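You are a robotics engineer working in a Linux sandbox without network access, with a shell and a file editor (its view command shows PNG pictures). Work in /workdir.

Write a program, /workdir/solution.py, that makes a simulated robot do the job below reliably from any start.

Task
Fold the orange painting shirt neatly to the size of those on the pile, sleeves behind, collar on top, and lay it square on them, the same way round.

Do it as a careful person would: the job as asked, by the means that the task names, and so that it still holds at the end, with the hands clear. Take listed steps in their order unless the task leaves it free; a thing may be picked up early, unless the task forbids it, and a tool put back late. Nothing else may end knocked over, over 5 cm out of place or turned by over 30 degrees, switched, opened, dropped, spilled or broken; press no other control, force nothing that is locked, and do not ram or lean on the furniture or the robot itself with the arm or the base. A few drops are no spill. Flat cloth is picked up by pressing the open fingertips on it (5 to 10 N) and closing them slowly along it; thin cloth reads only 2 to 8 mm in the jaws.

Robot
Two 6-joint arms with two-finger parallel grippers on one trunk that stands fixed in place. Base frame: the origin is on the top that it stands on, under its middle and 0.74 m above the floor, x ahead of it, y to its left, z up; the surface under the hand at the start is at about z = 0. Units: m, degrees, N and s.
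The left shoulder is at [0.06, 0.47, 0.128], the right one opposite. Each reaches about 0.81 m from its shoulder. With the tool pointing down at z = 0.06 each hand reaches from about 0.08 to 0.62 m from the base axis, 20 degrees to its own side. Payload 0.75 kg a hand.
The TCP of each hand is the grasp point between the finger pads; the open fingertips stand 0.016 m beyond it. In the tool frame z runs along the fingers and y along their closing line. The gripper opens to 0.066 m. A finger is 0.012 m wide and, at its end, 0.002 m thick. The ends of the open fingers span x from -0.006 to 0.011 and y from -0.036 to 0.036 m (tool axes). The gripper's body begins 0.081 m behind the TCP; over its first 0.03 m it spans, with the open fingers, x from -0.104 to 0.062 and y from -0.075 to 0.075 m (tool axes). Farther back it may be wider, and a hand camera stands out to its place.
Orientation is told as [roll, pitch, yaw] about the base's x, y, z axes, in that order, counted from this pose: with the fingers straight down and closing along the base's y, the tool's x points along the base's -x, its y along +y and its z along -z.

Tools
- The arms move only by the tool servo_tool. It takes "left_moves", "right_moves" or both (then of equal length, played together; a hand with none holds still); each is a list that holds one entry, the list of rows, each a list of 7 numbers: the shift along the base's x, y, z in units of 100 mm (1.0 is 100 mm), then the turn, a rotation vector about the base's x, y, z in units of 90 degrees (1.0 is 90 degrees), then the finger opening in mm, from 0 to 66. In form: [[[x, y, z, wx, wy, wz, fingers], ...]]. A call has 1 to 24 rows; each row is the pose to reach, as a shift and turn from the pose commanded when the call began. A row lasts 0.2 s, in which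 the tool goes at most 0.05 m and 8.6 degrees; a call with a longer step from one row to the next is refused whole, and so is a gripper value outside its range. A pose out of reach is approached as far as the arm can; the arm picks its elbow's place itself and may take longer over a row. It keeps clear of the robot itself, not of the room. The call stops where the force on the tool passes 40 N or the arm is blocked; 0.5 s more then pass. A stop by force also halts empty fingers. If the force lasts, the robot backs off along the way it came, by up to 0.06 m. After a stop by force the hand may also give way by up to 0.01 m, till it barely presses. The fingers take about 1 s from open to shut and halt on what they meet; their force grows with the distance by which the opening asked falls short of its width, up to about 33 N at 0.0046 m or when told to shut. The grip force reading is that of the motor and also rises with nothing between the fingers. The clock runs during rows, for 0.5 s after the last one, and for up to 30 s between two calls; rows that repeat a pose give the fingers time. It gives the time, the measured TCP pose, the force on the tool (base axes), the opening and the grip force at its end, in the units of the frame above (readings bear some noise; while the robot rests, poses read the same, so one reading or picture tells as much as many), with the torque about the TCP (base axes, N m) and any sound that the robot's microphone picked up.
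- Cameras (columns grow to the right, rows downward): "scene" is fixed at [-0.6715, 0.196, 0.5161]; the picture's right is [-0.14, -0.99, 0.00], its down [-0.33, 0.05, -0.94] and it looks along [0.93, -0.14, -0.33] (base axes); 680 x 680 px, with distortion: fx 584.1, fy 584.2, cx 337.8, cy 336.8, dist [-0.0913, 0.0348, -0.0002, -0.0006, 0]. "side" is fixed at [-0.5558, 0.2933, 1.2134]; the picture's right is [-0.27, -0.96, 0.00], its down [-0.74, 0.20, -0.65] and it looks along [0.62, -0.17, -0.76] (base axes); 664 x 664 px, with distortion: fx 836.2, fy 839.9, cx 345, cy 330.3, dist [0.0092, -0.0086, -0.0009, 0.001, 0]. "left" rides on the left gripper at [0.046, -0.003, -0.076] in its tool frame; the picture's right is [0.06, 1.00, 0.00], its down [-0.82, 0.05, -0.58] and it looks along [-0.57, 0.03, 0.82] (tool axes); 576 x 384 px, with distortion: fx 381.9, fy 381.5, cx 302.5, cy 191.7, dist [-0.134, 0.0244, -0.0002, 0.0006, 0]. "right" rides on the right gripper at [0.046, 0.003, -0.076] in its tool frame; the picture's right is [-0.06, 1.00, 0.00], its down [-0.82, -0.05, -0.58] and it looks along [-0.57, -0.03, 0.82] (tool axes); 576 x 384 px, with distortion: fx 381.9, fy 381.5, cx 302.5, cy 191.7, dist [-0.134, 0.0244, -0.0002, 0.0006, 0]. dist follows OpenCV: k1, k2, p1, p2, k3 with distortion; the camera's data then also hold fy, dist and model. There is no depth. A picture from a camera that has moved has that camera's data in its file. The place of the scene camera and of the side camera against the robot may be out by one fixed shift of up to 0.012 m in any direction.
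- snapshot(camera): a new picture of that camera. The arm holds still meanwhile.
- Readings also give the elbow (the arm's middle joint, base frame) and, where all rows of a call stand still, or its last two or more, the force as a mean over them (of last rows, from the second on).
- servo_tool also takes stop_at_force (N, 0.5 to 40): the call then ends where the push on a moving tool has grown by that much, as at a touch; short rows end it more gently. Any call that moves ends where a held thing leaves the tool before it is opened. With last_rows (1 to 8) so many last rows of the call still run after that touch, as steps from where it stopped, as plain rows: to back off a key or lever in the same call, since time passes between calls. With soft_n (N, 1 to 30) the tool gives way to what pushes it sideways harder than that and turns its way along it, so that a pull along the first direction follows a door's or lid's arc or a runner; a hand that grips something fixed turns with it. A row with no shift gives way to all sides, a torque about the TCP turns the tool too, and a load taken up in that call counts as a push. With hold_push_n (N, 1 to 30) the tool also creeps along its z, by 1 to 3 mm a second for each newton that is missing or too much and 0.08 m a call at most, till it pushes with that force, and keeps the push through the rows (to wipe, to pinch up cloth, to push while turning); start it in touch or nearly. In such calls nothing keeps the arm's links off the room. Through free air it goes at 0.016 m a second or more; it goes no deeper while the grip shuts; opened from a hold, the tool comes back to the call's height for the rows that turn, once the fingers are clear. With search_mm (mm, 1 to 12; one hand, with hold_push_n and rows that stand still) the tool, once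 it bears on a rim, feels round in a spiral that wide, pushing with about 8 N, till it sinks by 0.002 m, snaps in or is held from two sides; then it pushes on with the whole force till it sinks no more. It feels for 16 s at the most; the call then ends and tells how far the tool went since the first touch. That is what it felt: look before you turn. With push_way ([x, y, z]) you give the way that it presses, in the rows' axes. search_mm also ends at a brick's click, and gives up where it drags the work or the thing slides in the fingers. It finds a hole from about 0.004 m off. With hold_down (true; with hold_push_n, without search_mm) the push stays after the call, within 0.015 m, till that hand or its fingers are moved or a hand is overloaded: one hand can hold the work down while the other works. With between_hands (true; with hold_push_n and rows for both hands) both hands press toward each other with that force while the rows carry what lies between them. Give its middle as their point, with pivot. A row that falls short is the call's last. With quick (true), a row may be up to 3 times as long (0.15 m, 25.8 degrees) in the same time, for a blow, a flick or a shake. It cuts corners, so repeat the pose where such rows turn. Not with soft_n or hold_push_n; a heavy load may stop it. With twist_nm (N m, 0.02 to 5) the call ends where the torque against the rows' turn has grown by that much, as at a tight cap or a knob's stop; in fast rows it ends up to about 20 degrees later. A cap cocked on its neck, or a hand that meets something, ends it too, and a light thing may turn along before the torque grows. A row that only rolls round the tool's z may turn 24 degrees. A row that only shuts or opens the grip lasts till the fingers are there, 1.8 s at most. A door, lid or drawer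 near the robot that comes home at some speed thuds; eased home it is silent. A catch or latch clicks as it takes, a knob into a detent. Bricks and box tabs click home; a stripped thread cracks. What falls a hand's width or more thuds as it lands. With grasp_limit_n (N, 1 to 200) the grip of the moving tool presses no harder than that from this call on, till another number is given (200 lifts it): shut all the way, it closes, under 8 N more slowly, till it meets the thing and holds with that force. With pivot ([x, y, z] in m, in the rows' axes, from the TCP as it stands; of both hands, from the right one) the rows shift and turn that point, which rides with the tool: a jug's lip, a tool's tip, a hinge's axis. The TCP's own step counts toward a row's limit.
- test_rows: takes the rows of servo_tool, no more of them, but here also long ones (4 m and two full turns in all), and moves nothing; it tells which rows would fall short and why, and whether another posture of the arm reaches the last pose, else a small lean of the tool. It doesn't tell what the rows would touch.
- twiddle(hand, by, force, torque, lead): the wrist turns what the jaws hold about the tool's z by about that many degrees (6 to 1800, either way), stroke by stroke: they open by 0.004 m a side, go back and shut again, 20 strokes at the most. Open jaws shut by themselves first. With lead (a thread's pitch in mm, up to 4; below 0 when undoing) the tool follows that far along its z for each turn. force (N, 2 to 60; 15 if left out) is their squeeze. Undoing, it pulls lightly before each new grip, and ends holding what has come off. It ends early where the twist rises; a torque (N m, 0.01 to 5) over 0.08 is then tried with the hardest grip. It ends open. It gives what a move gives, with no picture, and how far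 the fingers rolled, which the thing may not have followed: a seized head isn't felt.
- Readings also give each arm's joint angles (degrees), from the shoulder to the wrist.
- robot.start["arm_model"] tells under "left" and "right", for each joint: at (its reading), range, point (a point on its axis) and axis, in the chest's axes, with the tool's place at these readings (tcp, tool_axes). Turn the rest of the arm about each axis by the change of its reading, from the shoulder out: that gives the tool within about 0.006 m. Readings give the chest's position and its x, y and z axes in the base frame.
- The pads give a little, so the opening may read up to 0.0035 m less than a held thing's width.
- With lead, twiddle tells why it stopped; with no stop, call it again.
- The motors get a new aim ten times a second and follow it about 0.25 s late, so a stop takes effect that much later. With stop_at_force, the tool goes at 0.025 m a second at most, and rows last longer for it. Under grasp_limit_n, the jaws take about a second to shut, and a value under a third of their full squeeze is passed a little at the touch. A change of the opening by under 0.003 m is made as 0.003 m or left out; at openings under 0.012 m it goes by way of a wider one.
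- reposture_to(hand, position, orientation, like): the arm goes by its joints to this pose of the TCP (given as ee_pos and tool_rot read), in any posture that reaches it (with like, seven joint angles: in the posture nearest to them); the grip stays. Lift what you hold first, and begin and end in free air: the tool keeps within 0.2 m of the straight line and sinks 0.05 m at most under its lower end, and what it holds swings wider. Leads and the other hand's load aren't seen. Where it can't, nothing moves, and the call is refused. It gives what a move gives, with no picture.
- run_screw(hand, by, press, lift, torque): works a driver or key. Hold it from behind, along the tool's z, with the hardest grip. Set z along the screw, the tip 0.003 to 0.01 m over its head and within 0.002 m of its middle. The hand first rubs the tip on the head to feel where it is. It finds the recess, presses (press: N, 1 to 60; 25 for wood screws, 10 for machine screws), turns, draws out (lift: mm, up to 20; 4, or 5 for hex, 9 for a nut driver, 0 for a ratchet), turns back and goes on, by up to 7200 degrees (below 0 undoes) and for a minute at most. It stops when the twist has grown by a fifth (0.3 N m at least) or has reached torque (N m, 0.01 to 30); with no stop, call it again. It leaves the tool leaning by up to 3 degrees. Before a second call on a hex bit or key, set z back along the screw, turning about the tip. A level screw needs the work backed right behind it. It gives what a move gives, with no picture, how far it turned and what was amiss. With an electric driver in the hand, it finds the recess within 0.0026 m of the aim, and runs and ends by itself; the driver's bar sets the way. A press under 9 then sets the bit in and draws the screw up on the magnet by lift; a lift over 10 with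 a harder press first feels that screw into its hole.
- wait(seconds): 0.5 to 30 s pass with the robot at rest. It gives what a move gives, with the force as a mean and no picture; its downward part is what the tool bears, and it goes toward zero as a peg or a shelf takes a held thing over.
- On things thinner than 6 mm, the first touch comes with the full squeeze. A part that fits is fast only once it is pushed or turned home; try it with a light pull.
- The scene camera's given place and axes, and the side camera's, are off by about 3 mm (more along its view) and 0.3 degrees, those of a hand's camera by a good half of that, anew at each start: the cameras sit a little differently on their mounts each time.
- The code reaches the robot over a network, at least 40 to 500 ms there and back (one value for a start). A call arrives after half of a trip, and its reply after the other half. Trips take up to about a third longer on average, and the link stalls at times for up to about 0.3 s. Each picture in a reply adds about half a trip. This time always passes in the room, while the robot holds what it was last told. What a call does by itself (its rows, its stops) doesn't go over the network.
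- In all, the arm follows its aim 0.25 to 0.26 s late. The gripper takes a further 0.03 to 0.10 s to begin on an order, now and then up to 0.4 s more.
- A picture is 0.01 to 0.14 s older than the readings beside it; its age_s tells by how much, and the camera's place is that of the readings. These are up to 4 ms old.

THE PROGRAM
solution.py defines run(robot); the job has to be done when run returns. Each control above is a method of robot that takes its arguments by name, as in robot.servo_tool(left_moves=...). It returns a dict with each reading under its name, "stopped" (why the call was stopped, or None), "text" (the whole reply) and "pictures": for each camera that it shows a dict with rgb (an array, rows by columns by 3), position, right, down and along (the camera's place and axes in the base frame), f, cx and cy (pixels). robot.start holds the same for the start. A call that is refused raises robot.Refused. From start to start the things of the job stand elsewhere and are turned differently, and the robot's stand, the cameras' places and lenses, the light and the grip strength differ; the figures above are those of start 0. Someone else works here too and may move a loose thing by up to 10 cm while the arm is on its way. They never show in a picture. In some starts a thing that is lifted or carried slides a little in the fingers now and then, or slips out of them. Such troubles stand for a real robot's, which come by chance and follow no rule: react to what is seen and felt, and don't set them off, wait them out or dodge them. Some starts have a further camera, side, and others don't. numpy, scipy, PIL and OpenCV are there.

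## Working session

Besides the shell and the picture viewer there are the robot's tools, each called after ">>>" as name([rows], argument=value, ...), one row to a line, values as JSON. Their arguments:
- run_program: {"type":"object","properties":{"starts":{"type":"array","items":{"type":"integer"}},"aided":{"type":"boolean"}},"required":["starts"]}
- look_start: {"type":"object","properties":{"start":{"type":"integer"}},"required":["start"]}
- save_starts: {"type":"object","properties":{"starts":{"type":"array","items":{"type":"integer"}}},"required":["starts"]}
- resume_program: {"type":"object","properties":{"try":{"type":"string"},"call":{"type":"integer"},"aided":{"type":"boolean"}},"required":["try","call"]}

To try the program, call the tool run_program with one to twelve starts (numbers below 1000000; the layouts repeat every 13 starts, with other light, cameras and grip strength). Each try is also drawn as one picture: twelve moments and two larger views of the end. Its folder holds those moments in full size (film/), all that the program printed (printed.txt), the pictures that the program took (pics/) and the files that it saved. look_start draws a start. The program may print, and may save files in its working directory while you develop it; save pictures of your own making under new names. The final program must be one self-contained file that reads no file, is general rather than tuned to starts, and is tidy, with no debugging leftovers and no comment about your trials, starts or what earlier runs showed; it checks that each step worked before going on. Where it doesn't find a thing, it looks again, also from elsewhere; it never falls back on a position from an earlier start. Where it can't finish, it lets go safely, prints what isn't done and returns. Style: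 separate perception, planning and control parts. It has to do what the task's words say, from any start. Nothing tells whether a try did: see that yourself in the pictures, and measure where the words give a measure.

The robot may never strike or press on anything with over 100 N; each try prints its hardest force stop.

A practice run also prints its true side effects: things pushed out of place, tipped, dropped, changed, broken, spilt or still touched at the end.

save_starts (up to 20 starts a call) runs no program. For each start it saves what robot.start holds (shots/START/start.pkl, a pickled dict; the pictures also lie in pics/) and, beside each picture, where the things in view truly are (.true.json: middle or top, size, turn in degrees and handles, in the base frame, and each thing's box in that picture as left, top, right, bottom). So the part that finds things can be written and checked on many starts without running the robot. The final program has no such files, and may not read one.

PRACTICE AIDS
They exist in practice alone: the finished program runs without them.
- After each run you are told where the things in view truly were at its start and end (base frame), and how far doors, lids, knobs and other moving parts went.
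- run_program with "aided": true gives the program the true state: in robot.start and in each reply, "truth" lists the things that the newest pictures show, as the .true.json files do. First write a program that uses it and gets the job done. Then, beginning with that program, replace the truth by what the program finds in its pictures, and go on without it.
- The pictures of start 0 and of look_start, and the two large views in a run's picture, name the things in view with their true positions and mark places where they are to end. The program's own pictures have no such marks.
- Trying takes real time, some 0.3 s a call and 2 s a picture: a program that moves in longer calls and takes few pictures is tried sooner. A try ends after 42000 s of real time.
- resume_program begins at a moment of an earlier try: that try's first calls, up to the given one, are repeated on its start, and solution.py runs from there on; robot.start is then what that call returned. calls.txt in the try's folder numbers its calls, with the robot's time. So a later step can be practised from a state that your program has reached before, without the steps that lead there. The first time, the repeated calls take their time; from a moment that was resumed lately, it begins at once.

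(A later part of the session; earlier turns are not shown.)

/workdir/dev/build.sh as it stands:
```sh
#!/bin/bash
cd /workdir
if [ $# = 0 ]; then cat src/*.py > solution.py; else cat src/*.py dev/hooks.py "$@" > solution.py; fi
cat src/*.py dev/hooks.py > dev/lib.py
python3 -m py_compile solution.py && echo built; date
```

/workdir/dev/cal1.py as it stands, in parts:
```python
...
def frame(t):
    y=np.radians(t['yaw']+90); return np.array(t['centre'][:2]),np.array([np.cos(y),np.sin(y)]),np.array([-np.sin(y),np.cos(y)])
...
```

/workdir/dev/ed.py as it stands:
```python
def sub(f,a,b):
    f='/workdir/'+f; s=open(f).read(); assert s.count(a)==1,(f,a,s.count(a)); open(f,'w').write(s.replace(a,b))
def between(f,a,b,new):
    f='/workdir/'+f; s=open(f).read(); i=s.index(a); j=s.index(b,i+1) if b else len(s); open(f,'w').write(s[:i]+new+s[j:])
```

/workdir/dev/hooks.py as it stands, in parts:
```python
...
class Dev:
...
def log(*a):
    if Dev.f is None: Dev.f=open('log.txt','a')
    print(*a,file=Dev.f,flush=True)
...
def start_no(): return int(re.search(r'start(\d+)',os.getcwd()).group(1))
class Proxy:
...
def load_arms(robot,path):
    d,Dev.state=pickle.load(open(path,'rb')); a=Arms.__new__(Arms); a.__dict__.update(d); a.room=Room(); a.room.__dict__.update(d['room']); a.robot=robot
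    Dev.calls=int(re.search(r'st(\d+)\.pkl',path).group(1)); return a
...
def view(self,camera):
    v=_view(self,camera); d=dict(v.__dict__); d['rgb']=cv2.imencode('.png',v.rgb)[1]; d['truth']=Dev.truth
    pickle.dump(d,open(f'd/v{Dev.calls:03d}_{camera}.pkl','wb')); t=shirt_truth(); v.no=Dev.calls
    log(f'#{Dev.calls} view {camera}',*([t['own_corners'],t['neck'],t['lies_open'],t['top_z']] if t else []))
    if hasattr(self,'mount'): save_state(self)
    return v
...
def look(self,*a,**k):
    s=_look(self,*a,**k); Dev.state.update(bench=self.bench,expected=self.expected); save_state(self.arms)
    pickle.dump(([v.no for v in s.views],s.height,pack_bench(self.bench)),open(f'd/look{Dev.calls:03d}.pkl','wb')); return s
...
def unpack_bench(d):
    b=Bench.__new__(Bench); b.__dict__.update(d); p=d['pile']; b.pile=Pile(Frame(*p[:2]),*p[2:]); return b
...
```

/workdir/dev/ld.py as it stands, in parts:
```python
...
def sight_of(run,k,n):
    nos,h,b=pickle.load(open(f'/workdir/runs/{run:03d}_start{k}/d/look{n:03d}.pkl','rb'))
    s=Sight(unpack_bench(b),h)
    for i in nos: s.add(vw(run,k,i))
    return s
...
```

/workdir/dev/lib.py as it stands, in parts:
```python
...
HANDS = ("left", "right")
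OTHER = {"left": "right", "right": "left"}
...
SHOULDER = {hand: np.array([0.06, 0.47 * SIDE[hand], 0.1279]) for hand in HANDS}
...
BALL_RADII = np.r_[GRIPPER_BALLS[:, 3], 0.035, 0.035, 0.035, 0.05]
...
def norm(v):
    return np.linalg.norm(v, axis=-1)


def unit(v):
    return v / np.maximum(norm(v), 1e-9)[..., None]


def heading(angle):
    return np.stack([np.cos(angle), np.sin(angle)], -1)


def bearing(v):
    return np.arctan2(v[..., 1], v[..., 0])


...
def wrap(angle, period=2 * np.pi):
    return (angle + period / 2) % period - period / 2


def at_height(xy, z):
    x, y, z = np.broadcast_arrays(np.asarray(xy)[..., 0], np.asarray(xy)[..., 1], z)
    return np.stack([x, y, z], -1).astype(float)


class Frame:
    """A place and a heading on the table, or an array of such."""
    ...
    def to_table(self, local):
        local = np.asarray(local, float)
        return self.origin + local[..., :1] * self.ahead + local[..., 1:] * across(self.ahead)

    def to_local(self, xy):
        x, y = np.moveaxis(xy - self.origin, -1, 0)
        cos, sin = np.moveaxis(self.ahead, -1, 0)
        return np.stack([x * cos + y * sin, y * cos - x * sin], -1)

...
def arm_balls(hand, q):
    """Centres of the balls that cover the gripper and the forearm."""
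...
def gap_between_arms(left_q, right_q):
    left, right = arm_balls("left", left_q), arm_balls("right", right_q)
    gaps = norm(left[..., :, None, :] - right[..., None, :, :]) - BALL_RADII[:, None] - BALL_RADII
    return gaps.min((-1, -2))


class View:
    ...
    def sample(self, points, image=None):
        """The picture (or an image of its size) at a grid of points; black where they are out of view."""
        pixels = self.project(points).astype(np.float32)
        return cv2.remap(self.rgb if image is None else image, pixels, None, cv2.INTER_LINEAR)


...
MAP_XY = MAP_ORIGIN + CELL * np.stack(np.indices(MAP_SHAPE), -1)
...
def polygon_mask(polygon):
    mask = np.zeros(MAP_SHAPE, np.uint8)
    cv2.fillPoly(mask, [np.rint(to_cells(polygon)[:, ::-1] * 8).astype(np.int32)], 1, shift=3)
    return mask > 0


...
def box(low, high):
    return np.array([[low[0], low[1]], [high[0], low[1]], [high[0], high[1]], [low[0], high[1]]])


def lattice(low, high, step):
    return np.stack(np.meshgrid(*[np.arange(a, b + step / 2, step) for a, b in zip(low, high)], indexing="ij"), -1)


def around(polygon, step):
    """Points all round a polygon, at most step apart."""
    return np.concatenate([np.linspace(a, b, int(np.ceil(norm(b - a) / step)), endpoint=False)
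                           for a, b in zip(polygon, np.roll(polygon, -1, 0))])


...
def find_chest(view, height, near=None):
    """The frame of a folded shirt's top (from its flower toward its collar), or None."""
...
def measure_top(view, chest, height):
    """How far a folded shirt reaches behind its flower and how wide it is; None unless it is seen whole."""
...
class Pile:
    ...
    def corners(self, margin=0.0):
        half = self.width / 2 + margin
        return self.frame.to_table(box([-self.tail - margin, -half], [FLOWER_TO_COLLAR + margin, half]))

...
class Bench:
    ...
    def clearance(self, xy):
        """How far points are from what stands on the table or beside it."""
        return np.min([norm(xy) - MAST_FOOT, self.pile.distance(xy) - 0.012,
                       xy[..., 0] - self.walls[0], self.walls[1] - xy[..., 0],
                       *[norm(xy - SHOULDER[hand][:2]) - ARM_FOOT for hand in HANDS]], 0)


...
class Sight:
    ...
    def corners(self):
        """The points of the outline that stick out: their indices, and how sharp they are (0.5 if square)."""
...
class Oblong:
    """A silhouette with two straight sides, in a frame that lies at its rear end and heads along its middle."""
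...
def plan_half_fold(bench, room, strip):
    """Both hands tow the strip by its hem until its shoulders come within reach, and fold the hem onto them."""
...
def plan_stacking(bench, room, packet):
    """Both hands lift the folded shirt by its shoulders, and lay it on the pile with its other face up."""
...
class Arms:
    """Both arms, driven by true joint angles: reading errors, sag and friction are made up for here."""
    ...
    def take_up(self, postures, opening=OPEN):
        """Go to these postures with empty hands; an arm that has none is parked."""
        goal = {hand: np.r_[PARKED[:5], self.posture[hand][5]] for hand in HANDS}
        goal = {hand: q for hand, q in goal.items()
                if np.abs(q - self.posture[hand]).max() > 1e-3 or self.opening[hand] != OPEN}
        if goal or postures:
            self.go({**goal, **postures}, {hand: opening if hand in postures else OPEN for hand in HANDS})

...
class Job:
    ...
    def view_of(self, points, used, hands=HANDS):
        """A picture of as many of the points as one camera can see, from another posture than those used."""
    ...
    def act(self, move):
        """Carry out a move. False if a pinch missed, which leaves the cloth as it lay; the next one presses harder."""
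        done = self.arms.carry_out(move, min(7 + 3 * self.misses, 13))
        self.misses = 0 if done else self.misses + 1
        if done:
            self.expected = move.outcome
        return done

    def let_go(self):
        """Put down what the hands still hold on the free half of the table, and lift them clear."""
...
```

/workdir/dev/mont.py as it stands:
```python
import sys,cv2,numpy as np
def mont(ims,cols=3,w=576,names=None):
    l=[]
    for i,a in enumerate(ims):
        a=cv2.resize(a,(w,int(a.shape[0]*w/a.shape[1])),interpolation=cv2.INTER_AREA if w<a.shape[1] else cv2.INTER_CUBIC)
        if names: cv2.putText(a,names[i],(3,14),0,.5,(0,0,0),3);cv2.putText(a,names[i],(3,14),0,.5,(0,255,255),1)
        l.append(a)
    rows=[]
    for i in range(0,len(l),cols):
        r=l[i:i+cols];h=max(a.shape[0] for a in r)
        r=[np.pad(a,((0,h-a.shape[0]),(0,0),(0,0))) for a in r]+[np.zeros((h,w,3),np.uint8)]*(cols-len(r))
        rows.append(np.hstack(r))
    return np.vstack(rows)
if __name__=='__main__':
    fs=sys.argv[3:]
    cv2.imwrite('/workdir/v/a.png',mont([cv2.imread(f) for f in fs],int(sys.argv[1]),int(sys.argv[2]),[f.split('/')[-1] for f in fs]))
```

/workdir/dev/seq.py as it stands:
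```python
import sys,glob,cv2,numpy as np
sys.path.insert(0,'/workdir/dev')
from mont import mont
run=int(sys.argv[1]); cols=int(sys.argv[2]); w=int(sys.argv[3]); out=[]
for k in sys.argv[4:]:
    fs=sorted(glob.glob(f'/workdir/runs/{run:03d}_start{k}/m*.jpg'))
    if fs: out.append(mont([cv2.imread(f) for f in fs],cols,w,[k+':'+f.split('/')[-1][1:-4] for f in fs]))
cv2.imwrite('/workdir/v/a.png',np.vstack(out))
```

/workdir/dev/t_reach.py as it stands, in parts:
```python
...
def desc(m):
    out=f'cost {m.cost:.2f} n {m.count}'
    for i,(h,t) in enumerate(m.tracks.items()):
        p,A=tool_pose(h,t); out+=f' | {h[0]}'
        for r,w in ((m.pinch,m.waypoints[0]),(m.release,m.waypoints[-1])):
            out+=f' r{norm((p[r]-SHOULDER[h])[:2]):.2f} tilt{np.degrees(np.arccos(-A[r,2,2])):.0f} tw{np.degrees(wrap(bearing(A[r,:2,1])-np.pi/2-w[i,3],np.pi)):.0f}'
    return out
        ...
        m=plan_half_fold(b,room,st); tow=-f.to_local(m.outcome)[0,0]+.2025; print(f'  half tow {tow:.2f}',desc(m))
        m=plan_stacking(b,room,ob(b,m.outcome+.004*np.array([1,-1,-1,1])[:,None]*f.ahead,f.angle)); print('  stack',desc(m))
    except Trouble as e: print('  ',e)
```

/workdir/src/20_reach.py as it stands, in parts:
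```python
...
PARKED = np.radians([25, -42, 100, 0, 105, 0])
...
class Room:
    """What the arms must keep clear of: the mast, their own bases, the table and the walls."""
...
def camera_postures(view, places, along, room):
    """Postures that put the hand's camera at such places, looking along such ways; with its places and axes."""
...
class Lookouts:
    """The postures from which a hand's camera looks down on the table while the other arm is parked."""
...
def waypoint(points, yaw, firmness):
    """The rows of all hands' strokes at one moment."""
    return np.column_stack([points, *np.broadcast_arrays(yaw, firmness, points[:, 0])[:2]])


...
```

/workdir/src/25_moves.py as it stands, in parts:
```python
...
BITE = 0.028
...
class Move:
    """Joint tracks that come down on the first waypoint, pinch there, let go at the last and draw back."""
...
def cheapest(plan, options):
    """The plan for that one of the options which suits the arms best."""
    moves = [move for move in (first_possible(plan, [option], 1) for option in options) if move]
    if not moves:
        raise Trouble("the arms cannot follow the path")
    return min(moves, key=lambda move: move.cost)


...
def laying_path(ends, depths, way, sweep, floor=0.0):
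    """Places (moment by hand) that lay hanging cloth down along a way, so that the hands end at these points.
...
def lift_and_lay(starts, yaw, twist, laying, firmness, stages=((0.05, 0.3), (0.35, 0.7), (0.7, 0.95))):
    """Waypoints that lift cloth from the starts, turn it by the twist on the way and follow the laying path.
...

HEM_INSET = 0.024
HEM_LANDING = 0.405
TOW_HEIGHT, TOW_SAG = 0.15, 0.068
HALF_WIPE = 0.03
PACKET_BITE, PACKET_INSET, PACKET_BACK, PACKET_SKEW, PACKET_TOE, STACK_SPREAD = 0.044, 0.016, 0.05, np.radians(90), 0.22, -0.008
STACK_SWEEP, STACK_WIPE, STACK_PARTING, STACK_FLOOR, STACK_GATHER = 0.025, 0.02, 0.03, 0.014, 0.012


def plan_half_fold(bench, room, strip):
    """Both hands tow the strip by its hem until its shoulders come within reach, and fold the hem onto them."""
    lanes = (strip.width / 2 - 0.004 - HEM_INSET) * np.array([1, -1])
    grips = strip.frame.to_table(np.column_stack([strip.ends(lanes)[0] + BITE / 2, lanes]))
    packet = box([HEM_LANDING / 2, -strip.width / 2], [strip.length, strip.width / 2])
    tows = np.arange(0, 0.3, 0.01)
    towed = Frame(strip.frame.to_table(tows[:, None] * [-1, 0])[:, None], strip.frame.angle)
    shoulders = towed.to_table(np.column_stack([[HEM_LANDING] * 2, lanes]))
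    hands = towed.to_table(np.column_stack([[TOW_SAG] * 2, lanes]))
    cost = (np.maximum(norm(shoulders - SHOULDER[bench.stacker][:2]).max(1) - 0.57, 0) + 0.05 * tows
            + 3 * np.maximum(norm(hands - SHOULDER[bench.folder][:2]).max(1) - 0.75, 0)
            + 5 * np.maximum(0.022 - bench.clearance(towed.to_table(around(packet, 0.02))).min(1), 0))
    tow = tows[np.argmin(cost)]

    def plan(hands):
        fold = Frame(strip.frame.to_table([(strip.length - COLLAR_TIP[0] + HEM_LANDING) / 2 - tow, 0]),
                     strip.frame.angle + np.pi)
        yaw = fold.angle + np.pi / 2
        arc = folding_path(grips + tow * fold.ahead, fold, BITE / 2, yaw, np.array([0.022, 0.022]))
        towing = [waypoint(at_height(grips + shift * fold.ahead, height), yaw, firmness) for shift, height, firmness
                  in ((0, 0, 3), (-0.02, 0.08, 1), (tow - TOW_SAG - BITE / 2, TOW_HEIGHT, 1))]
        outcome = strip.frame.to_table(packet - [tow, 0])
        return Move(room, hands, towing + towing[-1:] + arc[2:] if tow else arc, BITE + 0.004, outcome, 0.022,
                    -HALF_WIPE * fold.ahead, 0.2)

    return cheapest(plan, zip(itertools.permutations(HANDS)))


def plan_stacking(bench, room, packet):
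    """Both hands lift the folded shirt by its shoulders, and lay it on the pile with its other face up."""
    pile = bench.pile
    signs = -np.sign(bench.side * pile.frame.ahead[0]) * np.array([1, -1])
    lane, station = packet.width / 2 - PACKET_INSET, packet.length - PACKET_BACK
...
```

```bash
cd /workdir && cat >> dev/hooks.py <<'E'
def resumed(robot,run,n):
    job=Job.__new__(Job); job.arms=load_arms(Proxy(robot),f'/workdir/runs/{run:03d}_start{start_no()}/d/st{n:03d}.pkl')
    job.bench=unpack_bench(Dev.state['bench']); Dev.state['bench']=job.bench; job.expected=Dev.state['expected']; job.misses=0
    job.cameras={h:job.arms.view(h) for h in HANDS}; job.lookouts={h:Lookouts(v,Room()) for h,v in job.cameras.items()}
    return job
def closeup(v,c,ang,h,name):
    cv2.imwrite(f'm{Dev.calls:03d}_{name}.jpg',v.sample(at_height(Frame(c,ang).to_table(lattice([-.17,-.17],[.17,.17],.0006)),h))[::-1,::-1,::-1])
def oblique(job,c,h,name):
    arms=job.arms
    for hand in HANDS:
        P=at_height(c,h); places=P+.27*unit(at_height(heading(np.arange(24)*np.pi/12),.6))
        q,pl,_=camera_postures(job.cameras[hand],places,unit(P-places),arms.room)
        pair={hand:q,OTHER[hand]:PARKED}; ok=(gap_between_arms(pair['left'],pair['right'])>.05)&((arm_balls(hand,q)[...,2]-BALL_RADII).min(-1)>.095)
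        if not ok.any(): continue
        q=q[ok]; arms.take_up({hand:q[np.argmin(np.abs(q[:,5])+np.abs(q[:,3]))]}); cv2.imwrite(f'm{Dev.calls+1:03d}_{name}.jpg',arms.view(hand).rgb[...,::-1])
E
cat > dev/x4.py <<'E'
LIMIT=1e9
RESUME={19:(9,127),16:(9,143),20:(9,132),22:(9,173),23:(9,195),14:(9,221)}
def top_of(job,name):
    pile=job.bench.pile; h=pile.height+.018; c=pile.corners().mean(0)
    v=job.view_of(at_height(MAP_XY[polygon_mask(pile.corners(.03))],h),{},[job.bench.stacker]); closeup(v,c,pile.frame.angle,h,name)
    ch=find_chest(v,h,c); log('TOP',ch and (pile.frame.to_local(ch.origin),np.degrees(wrap(ch.angle-pile.frame.angle)),measure_top(v,ch,h)))
    oblique(job,c,h,name+'_ob')
_pi2=Arms.pinch
def pi2(self,hands,push):
    _pi2(self,hands,push)
    for h in hands: cv2.imwrite(f'm{Dev.calls+1:03d}_pinch.jpg',self.view(h).rgb[...,::-1])
Arms.pinch=pi2
def run(robot):
    job=resumed(robot,*RESUME[start_no()]); bench,room=job.bench,job.arms.room
    try:
        sight=job.look(.008); strip=Oblong(sight,bench.side*np.pi/2); log('STRIP',strip.frame.origin,np.degrees(strip.frame.angle),strip.length,strip.width)
        m=plan_half_fold(bench,room,strip); job.act(m); log('expected',strip.frame.to_local(m.outcome)[:2,0])
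        sight=job.look(.012); packet=Oblong(sight,strip.frame.angle); closeup(sight.views[0],packet.frame.to_table([.115,0]),packet.frame.angle,.015,'packet')
        log('PACKET',strip.frame.to_local(packet.frame.to_table([[0,0],[packet.length,0]])),np.degrees(packet.frame.angle),packet.length,packet.width)
        job.act(plan_stacking(bench,room,packet))
        top_of(job,'piled')
    except Trouble: job.let_go()
E
dev/build.sh dev/x4.py; dev/py - <<'E'
from t_reach import *
for k,n in ((19,127),(16,143),(20,132),(22,173),(23,195),(14,221)):
    s=sight_of(9,k,n); b=s.bench; st=Oblong(s,b.side*np.pi/2); m=plan_half_fold(b,Room(*b.walls),st)
    print(k,st.frame.origin,np.degrees(st.frame.angle).round(),round(st.length,3),round(st.width,3),st.frame.to_local(m.outcome)[0,0].round(3),desc(m))
print(np.array(m.waypoints)[:,0].round(3))
E
grep -n "side" runs/009_start19/log.txt | head -3
```

```text
built
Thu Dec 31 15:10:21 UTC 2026
19 [0.2125 0.1149] -90.0 0.434 0.192 0.003 cost 0.18 n 24 | l r0.44 tilt16 tw-0 r0.56 tilt16 tw0 | r r0.58 tilt11 tw-0 r0.44 tilt2 tw0
16 [ 0.2014 -0.1171] 89.0 0.433 0.186 0.003 cost 0.30 n 24 | l r0.57 tilt6 tw-0 r0.44 tilt2 tw0 | r r0.42 tilt16 tw-0 r0.56 tilt21 tw0
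20 [ 0.202  -0.0805] 86.0 0.42 0.193 0.002 cost 0.28 n 24 | l r0.54 tilt22 tw-0 r0.41 tilt26 tw0 | r r0.45 tilt11 tw-0 r0.58 tilt11 tw-0
22 [ 0.2232 -0.1324] 89.0 0.436 0.178 0.023 cost 0.16 n 24 | l r0.59 tilt22 tw-0 r0.44 tilt8 tw0 | r r0.42 tilt16 tw-0 r0.57 tilt15 tw-0
23 [ 0.2205 -0.0979] 90.0 0.435 0.192 0.023 cost 0.12 n 24 | l r0.56 tilt6 tw-0 r0.40 tilt5 tw0 | r r0.44 tilt16 tw-0 r0.60 tilt16 tw-1
14 [ 0.2197 -0.1197] 88.0 0.431 0.186 0.013 cost 0.11 n 24 | l r0.58 tilt26 tw-0 r0.44 tilt26 tw0 | r r0.43 tilt11 tw-0 r0.56 tilt11 tw-0
[[ 0.155 -0.101  0.     6.25   3.   ]
 [ 0.156 -0.081  0.08   6.25   1.   ]
 [ 0.152 -0.209  0.15   6.25   1.   ]
 [ 0.152 -0.209  0.15   6.25   1.   ]
 [ 0.155 -0.124  0.145  6.25   1.   ]
 [ 0.157 -0.04   0.109  6.25   1.   ]
 [ 0.16   0.043  0.022  6.25   3.   ]]
4:VAR tr ('side', 'fold')
159:MOVE side_fold 0.02 17 from [[0.436, -0.222, 0.0], [0.356, 0.089, 0.0]] to [[0.201, -0.223, 0.018], [0.277, 0.088, 0.014]] (7,)
177:LIE side misfit 3.0 lack 14 [0.2195 0.1137] 270 strain [-0.019  0.002 -0.008] folds 1 print 0
```

>>> resume_program(try="009_start19", call=128)

```text
start 19: the program ran to its end; ended at 328 s after 34 calls; force stops 0; side effects: none; picture: runs/010_start19/film.png
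truly, at the start (base frame, m): orange painting shirt middle [0.215, -0.261, 0.028], its own corners (two of the hem, then the upper outer ends) [[0.28, -0.268, 0.002], [0.238, -0.187, 0.002], [0.204, -0.165, 0.001], [0.272, -0.335, 0.001]], the middle of its top edge [0.113, -0.256, 0.002], 20% lying open; folded orange shirt middle [0.219, 0.263, 0.031], turned 93.0 degrees; orange paint pot middle [0.349, 0.74, 0.024], turned -90.0 degrees; folded orange shirt middle [0.208, 0.257, 0.01], turned 90.0 degrees; black paint pot middle [0.275, 0.74, 0.024], turned -90.0 degrees; blue paint pot middle [0.201, 0.74, 0.024], turned -90.0 degrees; purple paint pot middle [0.386, 0.81, 0.024], turned -90.0 degrees; teal paint pot middle [0.312, 0.81, 0.024], turned -90.0 degrees; yellow paint pot middle [0.238, 0.81, 0.024], turned -90.0 degrees; green paint pot middle [0.127, 0.74, 0.024], turned -90.0 degrees; red paint pot middle [0.164, 0.81, 0.024], turned -90.0 degrees
truly, at the end (base frame, m): orange painting shirt middle [0.233, 0.228, 0.046], its own corners (two of the hem, then the upper outer ends) [[0.302, 0.086, 0.008], [0.237, 0.134, 0.01], [0.16, 0.219, 0.046], [0.195, 0.255, 0.042]], the middle of its top edge [0.192, 0.265, 0.064], 30% lying open; folded orange shirt middle [0.206, 0.263, 0.031], turned 96.0 degrees; folded orange shirt middle [0.195, 0.254, 0.01], turned 93.0 degrees
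```

```bash
cd /workdir; grep -v " view " runs/010_start19/log.txt | cut -c1-200; dev/py dev/seq.py 10 3 450 19
```

```text
#130 t=264.1 r=2535 l n=8q tip [0.265 0.274 0.455] err [ 0.4  0.8 -1.5] q [  60  -20   67  -23  104 -154] F [-0.9, 1.2, -3.7] w 65.6 0.1  
#130 t=264.1 r=2535 r n=8q tip [ 0.208 -0.401  0.342] err [-4.1 -3.1  3.2] q [  25  -42  100    0  105 -165] F [0.1, 1.5, 2.4] w 65.6 0.0  
#132 t=266.5 r=2542 l n=6q tip [0.208 0.402 0.342] err [-1.1 -1.3 -0.3] q [  25  -42  100    0  105 -154] F [1.0, -0.7, 1.7] w 65.6 0.1  
#132 t=266.5 r=2542 r n=6q tip [ 0.134 -0.167  0.464] err [-0.  -0.5  1.5] q [  96  -29   83  -30   79 -153] F [0.1, -0.9, -2.5] w 65.6 0.1  
STRIP [0.2123 0.115 ] -90.34110781763398 0.43150000000000066 0.19179171301439626
MOVE half_fold 0.19 24 from [[0.28, 0.099, 0.0], [0.144, 0.102, 0.0]] to [[0.279, -0.038, 0.022], [0.143, -0.04, 0.022]] (7,)
#134 t=270.8 r=2553 l n=11q tip [0.28  0.099 0.075] err [0.9 2.4 3.6] q [53 25 82 13 83 50] F [-2.6, 3.0, 1.2] w 31.4 0.1  
#134 t=270.8 r=2553 r n=11q tip [0.144 0.102 0.075] err [ 2.4 -0.5  9.1] q [ 86  53  31 -11  95 -95] F [0.1, -3.3, -0.2] w 31.4 0.1  
#137 t=273.4 r=2566 l n=2 tip [0.28  0.099 0.004] err [ 0.6 -0.7  3.2] q [53 31 88 13 72 47] F [1.4, -0.9, 2.6] w 31.4 0.1  
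#137 t=273.4 r=2566 r n=2 tip [0.144 0.102 0.004] err [1.8 1.  6.7] q [ 86  54  44 -12  82 -92] F [-0.1, 0.7, 1.6] w 31.7 0.1  
#138 t=280.6 PINCH l [0.2795 0.0946 0.0057] aim [0.2801 0.0986 0.004 ] F [0.9, -1.2, 7.8] w 4.2 5.1 
#138 t=280.6 PINCH r [0.1469 0.1048 0.0085] aim [0.1443 0.1024 0.004 ] F [-0.4, 2.3, 8.6] w 3.5 10.5 
#141 t=285.0 r=2784 l n=17 tip [0.281 0.145 0.147] err [ 0.9 -0.7  0.5] q [49 15 84 12 92 48] F [-2.4, 3.1, -1.2] w 2.2 28.0  
#141 t=285.0 r=2784 r n=17 tip [0.145 0.146 0.149] err [ 0.7  3.  -2.6] q [ 87  40  44 -13  73 -91] F [0.3, 8.7, 1.8] w 2.9 9.8  
#142 t=289.3 r=2842 l n=16 tip [ 0.279 -0.068  0.097] err [-0.2 -0.4 -3.7] q [62 48 38 16 89 61] F [4.5, -7.5, 0.3] w 22.1 0.0  
#142 t=289.3 r=2842 r n=16 tip [ 0.143 -0.07   0.097] err [ 1.5  0.3 -2.4] q [ 82  12  97  -6  70 -96] F [-0.2, 0.2, -2.1] w 22.1 0.1  
held True
expected [0.0025 0.2315]
#143 t=292.0 r=2847 l n=9q tip [0.247 0.264 0.455] err [ 1.6 -1.   0.2] q [ 21 -11  59  40 118 121] F [1.5, -1.7, 3.0] w 65.9 0.1  
#143 t=292.0 r=2847 r n=9q tip [ 0.207 -0.404  0.343] err [ 2.4  1.1 -0.3] q [ 25 -42 100   0 105 -96] F [1.6, 0.5, 2.5] w 65.9 0.0  
#145 t=294.2 r=2852 l n=5q tip [0.23  0.026 0.465] err [-0.4 -0.8 -0.1] q [ 51  11  40  42  90 144] F [-2.1, 3.8, -4.1] w 65.9 0.1  
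PACKET [[-0.0057 -0.0088]
 [ 0.2532 -0.0015]] -88.732218344348 0.2590000000000005 0.19639333837109002
MOVE stacking 0.11 35 from [[0.126, -0.09, 0.008], [0.29, -0.086, 0.008]] to [[0.164, 0.183, 0.063], [0.155, 0.331, 0.063]] (7,)
#147 t=298.2 r=2862 l n=10q tip [ 0.29  -0.086  0.083] err [-0.6 -1.3  4.9] q [ 61  52  33  18  87 -25] F [-4.1, 7.0, -1.8] w 44.2 0.0  
#147 t=298.2 r=2862 r n=10q tip [ 0.126 -0.09   0.083] err [ 0.2 -2.9  0.1] q [ 87  12 100 -14  72   1] F [-0.5, -1.7, -0.1] w 43.8 0.0  
#150 t=300.7 r=2871 r n=2 tip [ 0.126 -0.09   0.012] err [-1.6 -1.9  0.3] q [ 87  19 106 -15  60   5] F [-0.2, 0.8, 1.5] w 43.8 0.0  
#150 t=300.7 r=2871 l n=2 tip [ 0.29  -0.086  0.012] err [-0.4 -0.9  3.8] q [ 62  57  36  16  82 -27] F [-3.7, 6.9, -0.5] w 44.2 0.0  
#151 t=304.5 PINCH r [ 0.1247 -0.0895  0.0061] aim [ 0.1259 -0.09    0.012 ] F [0.3, -0.8, 9.4] w 3.5 28.1 
#151 t=304.5 PINCH l [ 0.2901 -0.0924  0.0073] aim [ 0.2903 -0.0864  0.012 ] F [-0.1, 1.4, 9.6] w 4.2 27.8 
#154 t=309.8 r=3040 r n=22 tip [0.325 0.12  0.277] err [-2.4 -3.2  2.6] q [ 67  30  46  -5  59 -94] F [-0.2, 0.6, 1.6] w 3.5 27.8  
#154 t=309.8 r=3040 l n=22 tip [0.37  0.273 0.278] err [  0.4  -1.4 -11.5] q [ 25   1  77  13 100  12] F [3.3, -2.0, 1.0] w 3.8 27.2  
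#155 t=319.4 r=3211 r n=21 tip [0.165 0.163 0.138] err [ 0.4  0.3 -4.1] q [  82   40   47   -3   64 -100] F [0.3, 7.1, 0.0] w 30.4 0.2  
#155 t=319.4 r=3211 l n=21 tip [0.154 0.351 0.138] err [ -1.7   1.5 -10.5] q [ 18 -16 132  23  99  13] F [-0.1, -0.6, -1.0] w 29.8 0.0  
held True
#156 t=322.4 r=3224 l n=11q tip [0.247 0.264 0.455] err [ -0.9  -1.  -10. ] q [ 21 -11  59  40 118 121] F [-1.1, 1.3, -3.8] w 65.9 0.0  
#156 t=322.4 r=3224 r n=11q tip [ 0.207 -0.403  0.343] err [ 0.1 -4.3 -3.8] q [  25  -42  100    0  105 -100] F [1.0, 1.3, 2.1] w 65.9 0.2  
TOP None
#158 t=325.4 r=3231 l n=11q tip [0.083 0.277 0.142] err [-0.7 -0.4 -9.9] q [114  11 119 -30 114  36] F [-0.5, -0.3, 1.5] w 65.9 0.0  
#160 t=328.2 r=3238 l n=10q tip [0.204 0.401 0.341] err [-2.  -1.6 -8.8] q [ 25 -42 100   0 105  36] F [-0.2, 0.0, -1.0] w 65.9 0.0  
#160 t=328.2 r=3238 r n=10q tip [0.187 0.113 0.124] err [-2.5 -0.   0.2] q [78 33 62  0 62  1] F [-1.4, -5.2, -0.1] w 65.9 0.0  
```

View /workdir/v/a.png

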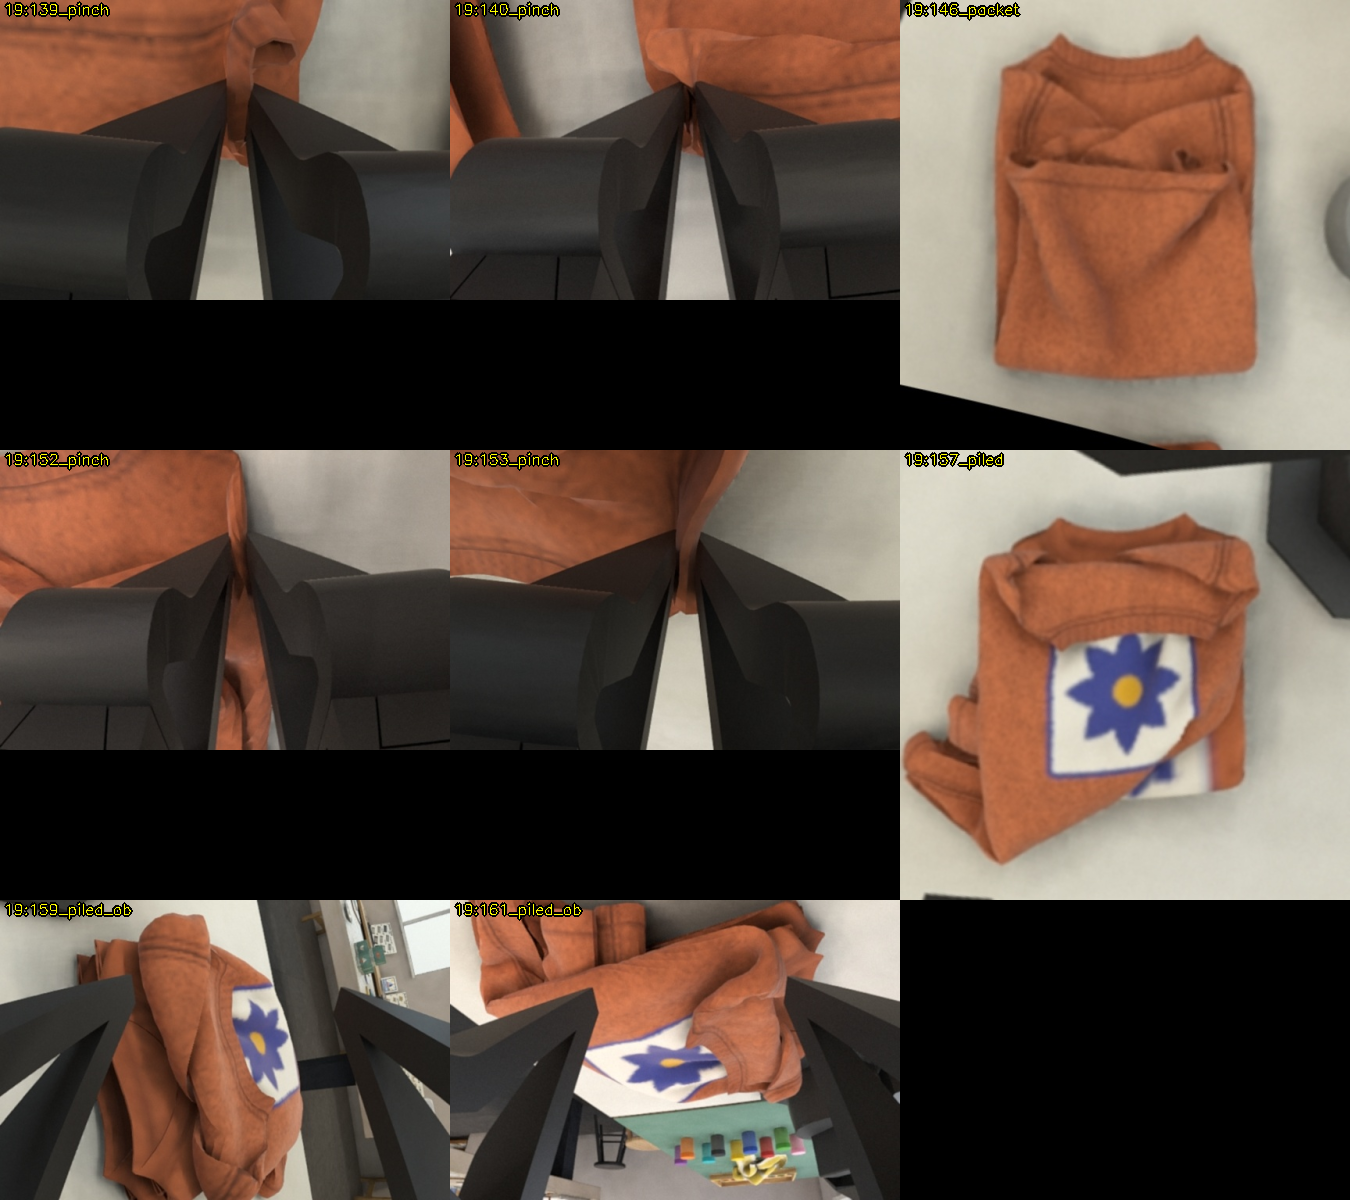

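```bash
cd /workdir && dev/py - <<'E'
from ed import *
f='src/25_moves.py'
between(f,"HEM_INSET = ",None,'''HEM_INSET = 0.024
HELD = 0.007
PACKET_LENGTH = 0.228
TOW_HEIGHT, TOW_SAG, TOW_REACH = 0.15, 0.068, 0.63
HALF_WIPE = 0.03
PACKET_BITE, PACKET_INSET, PACKET_BACK, PACKET_SKEW, PACKET_TOE, STACK_SPREAD = 0.04, 0.022, 0.015, 0.0, 0.2, 0.0
STACK_SWEEP, STACK_WIPE, STACK_PARTING, STACK_FLOOR, STACK_HELD = 0.03, 0.02, 0.024, 0.014, 0.012


def plan_half_fold(bench, room, strip):
    """Both hands tow the strip by its hem until its shoulders come within reach, and fold the hem onto them."""
    lanes = (strip.width / 2 - 0.004 - HEM_INSET) * np.array([1, -1])
    hem, crease = strip.ends(lanes)[0], strip.length - PACKET_LENGTH - 0.004
    packet = box([crease, -strip.width / 2], [strip.length, strip.width / 2])
    tows = np.arange(0, 0.3, 0.01)
    towed = Frame(strip.frame.to_table(tows[:, None] * [-1, 0])[:, None], strip.frame.angle)
    shoulders = towed.to_table(np.column_stack([[2 * crease] * 2, lanes]))
    hands = towed.to_table(np.column_stack([[TOW_SAG] * 2, lanes]))
    cost = (np.maximum(norm(shoulders - SHOULDER[bench.stacker][:2]).max(1) - TOW_REACH, 0) + 0.05 * tows
            + 3 * np.maximum(norm(hands - SHOULDER[bench.folder][:2]).max(1) - 0.75, 0)
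            + 5 * np.maximum(0.03 - bench.clearance(towed.to_table(around(packet, 0.02))).min(1), 0))
    tow = tows[np.argmin(cost)]
    flap = crease - hem - HELD
    stations = [(hem + BITE / 2, 0, 3), (hem + 0.034, 0.08, 1), *[(hem + HELD - tow + TOW_SAG, TOW_HEIGHT, 1)] * 2,
                (crease - tow, 0.8 * flap, 1), (crease - tow + flap / 2, 0.5 * flap + 0.02, 1),
                (crease - tow + flap, 0.022, 3)]
    waypoints = [waypoint(at_height(strip.frame.to_table(np.column_stack([station + 0 * lanes, lanes])), height),
                          strip.frame.angle + np.pi / 2, firmness) for station, height, firmness in stations]
    return cheapest(lambda hands: Move(room, hands, waypoints, BITE + 0.004, strip.frame.to_table(packet - [tow, 0]),
                                       0.022, HALF_WIPE * strip.frame.ahead, 0.2), zip(itertools.permutations(HANDS)))


def plan_stacking(bench, room, packet):
    """Both hands lift the folded shirt by the ends of its crease, and lay it on the pile with its other face up."""
    pile = bench.pile
    signs = -np.sign(bench.side * pile.frame.ahead[0]) * np.array([1, -1])
    lanes = signs * (packet.width / 2 - PACKET_INSET)
    grips = packet.frame.to_table(np.column_stack([packet.ends(lanes)[0] + PACKET_BACK, lanes]))
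    landing = (pile.length - packet.length) / 2 - pile.tail + STACK_HELD
    ends = pile.frame.to_table(np.column_stack([[landing] * 2, -lanes - signs * STACK_SPREAD]))
    laying = laying_path(ends, [packet.length - STACK_HELD] * 2, -pile.frame.ahead, STACK_SWEEP, pile.height + STACK_FLOOR)
    before, after = wrap(bearing(np.array([grips[0] - grips[1], ends[0] - ends[1]])) - bench.side * np.pi / 2)
    yaws = packet.frame.angle + np.pi / 2 - signs * PACKET_SKEW
    waypoints = lift_and_lay(at_height(grips, 0.004), yaws, after - before, laying, 0.5,
                             ((0, 0.3), (0.05, 0.85), (0.35, 1), (0.7, 1)))
    return Move(room, [bench.folder, bench.stacker], waypoints, PACKET_BITE, pile.corners(), STACK_PARTING,
                -STACK_WIPE * heading(pile.frame.angle + signs * PACKET_SKEW), PACKET_TOE)


''')
sub('dev/t_reach.py',"+.2025;","+.208;")
sub('dev/t_reach.py',"m.outcome+.004*np.array([1,-1,-1,1])[:,None]*f.ahead","m.outcome+.004*np.array([1,0,0,1])[:,None]*f.ahead")
E
dev/build.sh dev/x4.py; dev/py dev/t_reach.py;  X="PACKET_SKEW=np.radians(90)" dev/py dev/t_reach.py 0 1 2 3 4 5 8 9 12 | grep -v half
```

```text
built
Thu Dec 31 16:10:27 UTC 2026
0 lay [ 0.24 -0.04] 95.0
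  half tow 0.18 cost 0.11 n 25 | r r0.45 tilt7 tw-0 r0.65 tilt26 tw3 | l r0.55 tilt16 tw0 r0.36 tilt16 tw0
  stack cost 0.52 n 33 | l r0.52 tilt42 tw0 r0.57 tilt26 tw-0 | r r0.48 tilt16 tw-0 r0.24 tilt31 tw-0
1 lay [ 0.22 -0.1 ] 90.0
  half tow 0.20 cost 0.10 n 26 | l r0.56 tilt11 tw-0 r0.38 tilt11 tw0 | r r0.45 tilt16 tw-0 r0.62 tilt19 tw-1
  stack cost 2.64 n 33 | l r0.59 tilt2 tw1 r0.65 tilt29 tw0 | r r0.40 tilt46 tw22 r0.17 tilt16 tw39
2 lay [0.22 0.08] -95.0
  half tow 0.22 cost 0.15 n 26 | l r0.47 tilt16 tw-0 r0.61 tilt19 tw1 | r r0.55 tilt8 tw0 r0.38 tilt10 tw0
  stack cost 0.09 n 34 | r r0.56 tilt26 tw0 r0.67 tilt30 tw-1 | l r0.46 tilt11 tw0 r0.32 tilt16 tw0
3 lay [ 0.22 -0.1 ] 90.0
  half tow 0.20 cost 0.10 n 26 | l r0.56 tilt11 tw-0 r0.38 tilt11 tw0 | r r0.45 tilt16 tw-0 r0.62 tilt19 tw-1
  stack cost 1.94 n 34 | l r0.59 tilt1 tw0 r0.75 tilt58 tw-7 | r r0.40 tilt46 tw22 r0.18 tilt39 tw9
4 lay [ 0.22 -0.08] 90.0
  half tow 0.19 cost 2.85 n 26 | l r0.54 tilt11 tw0 r0.35 tilt21 tw0 | r r0.47 tilt40 tw-0 r0.64 tilt26 tw-1
   the left hand cannot follow the path
5 lay [0.24 0.06] -105.0
  half tow 0.21 cost 0.28 n 26 | r r0.55 tilt31 tw0 r0.38 tilt37 tw-0 | l r0.42 tilt16 tw0 r0.59 tilt16 tw-0
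  stack cost 0.44 n 34 | r r0.54 tilt26 tw0 r0.74 tilt55 tw-15 | l r0.51 tilt31 tw0 r0.18 tilt12 tw9
6 lay [0.22 0.1 ] -95.0
  half tow 0.20 cost 0.15 n 26 | l r0.45 tilt16 tw-0 r0.61 tilt19 tw1 | r r0.57 tilt11 tw0 r0.38 tilt10 tw0
  stack cost 0.13 n 33 | r r0.56 tilt26 tw0 r0.71 tilt44 tw-5 | l r0.46 tilt11 tw0 r0.29 tilt21 tw0
7 lay [ 0.22 -0.06] 90.0
  half tow 0.23 cost 0.18 n 26 | l r0.52 tilt27 tw0 r0.37 tilt31 tw0 | r r0.48 tilt16 tw0 r0.62 tilt20 tw-1
  stack cost 2.01 n 33 | l r0.58 tilt7 tw1 r0.65 tilt30 tw-0 | r r0.41 tilt42 tw7 r0.16 tilt21 tw30
8 lay [ 0.22 -0.1 ] 90.0
  half tow 0.20 cost 0.10 n 26 | l r0.56 tilt11 tw-0 r0.38 tilt11 tw0 | r r0.45 tilt16 tw-0 r0.62 tilt19 tw-1
  stack cost 2.12 n 34 | l r0.59 tilt1 tw0 r0.70 tilt40 tw-0 | r r0.40 tilt46 tw22 r0.17 tilt4 tw-21
9 lay [ 0.22 -0.12] 90.0
  half tow 0.18 cost 0.10 n 25 | l r0.58 tilt11 tw-0 r0.38 tilt11 tw-0 | r r0.43 tilt16 tw0 r0.61 tilt18 tw-1
   the left hand cannot follow the path
10 lay [ 0.22 -0.06] 90.0
  half tow 0.22 cost 0.18 n 26 | l r0.52 tilt27 tw0 r0.36 tilt31 tw0 | r r0.48 tilt16 tw0 r0.63 tilt22 tw-1
  stack cost 2.25 n 33 | l r0.57 tilt10 tw0 r0.70 tilt41 tw-4 | r r0.42 tilt38 tw22 r0.15 tilt20 tw-39
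11 lay [0.22 0.06] -95.0
  half tow 0.20 cost 1.83 n 26 | r r0.56 tilt28 tw-3 r0.38 tilt58 tw-0 | l r0.43 tilt7 tw0 r0.61 tilt13 tw-1
  stack cost 0.17 n 34 | r r0.52 tilt26 tw0 r0.61 tilt25 tw-0 | l r0.50 tilt11 tw0 r0.30 tilt21 tw0
12 lay [0.22 0.06] -95.0
  half tow 0.22 cost 0.17 n 26 | l r0.49 tilt21 tw-0 r0.63 tilt21 tw0 | r r0.53 tilt3 tw0 r0.36 tilt11 tw0
  stack cost 0.58 n 34 | r r0.54 tilt26 tw0 r0.69 tilt42 tw-6 | l r0.48 tilt31 tw0 r0.18 tilt13 tw20
0 lay [ 0.24 -0.04] 95.0
  stack cost 1.34 n 33 | l r0.53 tilt15 tw0 r0.57 tilt11 tw0 | r r0.49 tilt23 tw0 r0.24 tilt19 tw7
1 lay [ 0.22 -0.1 ] 90.0
  stack cost 1.60 n 33 | l r0.59 tilt14 tw-0 r0.65 tilt24 tw-0 | r r0.40 tilt28 tw-0 r0.17 tilt46 tw-11
2 lay [0.22 0.08] -95.0
  stack cost 0.12 n 34 | r r0.56 tilt11 tw-0 r0.67 tilt30 tw1 | l r0.46 tilt37 tw-0 r0.32 tilt11 tw-0
3 lay [ 0.22 -0.1 ] 90.0
  stack cost 1.50 n 34 | l r0.59 tilt14 tw-0 r0.75 tilt58 tw12 | r r0.40 tilt27 tw10 r0.19 tilt14 tw0
4 lay [ 0.22 -0.08] 90.0
   the left hand cannot follow the path
5 lay [0.24 0.06] -105.0
  stack cost 0.32 n 34 | r r0.54 tilt13 tw-0 r0.74 tilt55 tw16 | l r0.50 tilt28 tw-0 r0.18 tilt39 tw-11
8 lay [ 0.22 -0.1 ] 90.0
  stack cost 1.54 n 34 | l r0.59 tilt14 tw-0 r0.70 tilt40 tw0 | r r0.40 tilt27 tw10 r0.18 tilt23 tw0
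9 lay [ 0.22 -0.12] 90.0
   the left hand cannot follow the path
12 lay [0.22 0.06] -95.0
  stack cost 0.50 n 34 | r r0.54 tilt13 tw-0 r0.69 tilt36 tw6 | l r0.47 tilt32 tw-0 r0.17 tilt47 tw-17
```

>>> resume_program(try="009_start19", call=128)

```text
start 19: the program ran to its end; ended at 323 s after 34 calls; force stops 0; side effects: none; picture: runs/011_start19/film.png
truly, at the start (base frame, m): orange painting shirt middle [0.215, -0.261, 0.028], its own corners (two of the hem, then the upper outer ends) [[0.28, -0.268, 0.002], [0.238, -0.187, 0.002], [0.204, -0.165, 0.001], [0.272, -0.335, 0.001]], the middle of its top edge [0.113, -0.256, 0.002], 20% lying open; folded orange shirt middle [0.219, 0.263, 0.031], turned 93.0 degrees; orange paint pot middle [0.349, 0.74, 0.024], turned -90.0 degrees; folded orange shirt middle [0.208, 0.257, 0.01], turned 90.0 degrees; black paint pot middle [0.275, 0.74, 0.024], turned -90.0 degrees; blue paint pot middle [0.201, 0.74, 0.024], turned -90.0 degrees; purple paint pot middle [0.386, 0.81, 0.024], turned -90.0 degrees; teal paint pot middle [0.312, 0.81, 0.024], turned -90.0 degrees; yellow paint pot middle [0.238, 0.81, 0.024], turned -90.0 degrees; green paint pot middle [0.127, 0.74, 0.024], turned -90.0 degrees; red paint pot middle [0.164, 0.81, 0.024], turned -90.0 degrees
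truly, at the end (base frame, m): orange painting shirt middle [0.247, 0.256, 0.052], its own corners (two of the hem, then the upper outer ends) [[0.194, 0.155, 0.003], [0.2, 0.364, 0.065], [0.194, 0.235, 0.054], [0.184, 0.255, 0.057]], the middle of its top edge [0.117, 0.256, 0.043], 33% lying open; folded orange shirt middle [0.219, 0.263, 0.031], turned 93.0 degrees; folded orange shirt middle [0.208, 0.257, 0.01], turned 90.0 degrees
```

```bash
cd /workdir; grep "STRIP\|PACKET\|TOP\|PINCH\|expected\|^ \[\|MOVE\|LETGO" runs/011_start19/log.txt | cut -c1-170; rm runs/011_start19/m139* runs/011_start19/m140*; dev/py dev/seq.py 11 3 450 19
```

```text
STRIP [0.212  0.1141] -90.29025235898524 0.43050000000000066 0.19187221537430443
MOVE half_fold 0.1 25 from [[0.28, 0.099, 0.0], [0.144, 0.102, 0.0]] to [[0.279, -0.105, 0.022], [0.143, -0.108, 0.022]] (7,)
#138 t=280.3 PINCH l [0.2791 0.0949 0.0056] aim [0.2798 0.0988 0.004 ] F [-1.2, 1.5, 8.9] w 4.2 4.7 
#138 t=280.3 PINCH r [0.1467 0.105  0.0084] aim [0.144  0.1025 0.004 ] F [-0.7, -1.4, 8.5] w 2.6 28.6 
expected [0.0285 0.2605]
PACKET [[ 0.04   -0.0087]
 [ 0.2705 -0.0089]] -90.3423552010162 0.23050000000000048 0.19731884948681022
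MOVE stacking 0.18 33 from [[0.126, 0.056, 0.004], [0.28, 0.058, 0.004]] to [[0.334, 0.191, 0.063], [0.325, 0.345, 0.063]] (7,)
#151 t=304.3 PINCH r [0.1261 0.057  0.0114] aim [0.1263 0.0557 0.008 ] F [0.7, 2.0, 8.5] w 4.8 28.3 
#151 t=304.3 PINCH l [0.2796 0.0544 0.0095] aim [0.2796 0.0577 0.008 ] F [-0.3, 1.5, 8.4] w 7.0 28.2 
TOP (array([0.0142, 0.0054]), np.float64(-0.24727618125141682), (np.float64(0.09199999999999997), np.float64(0.21)))
```

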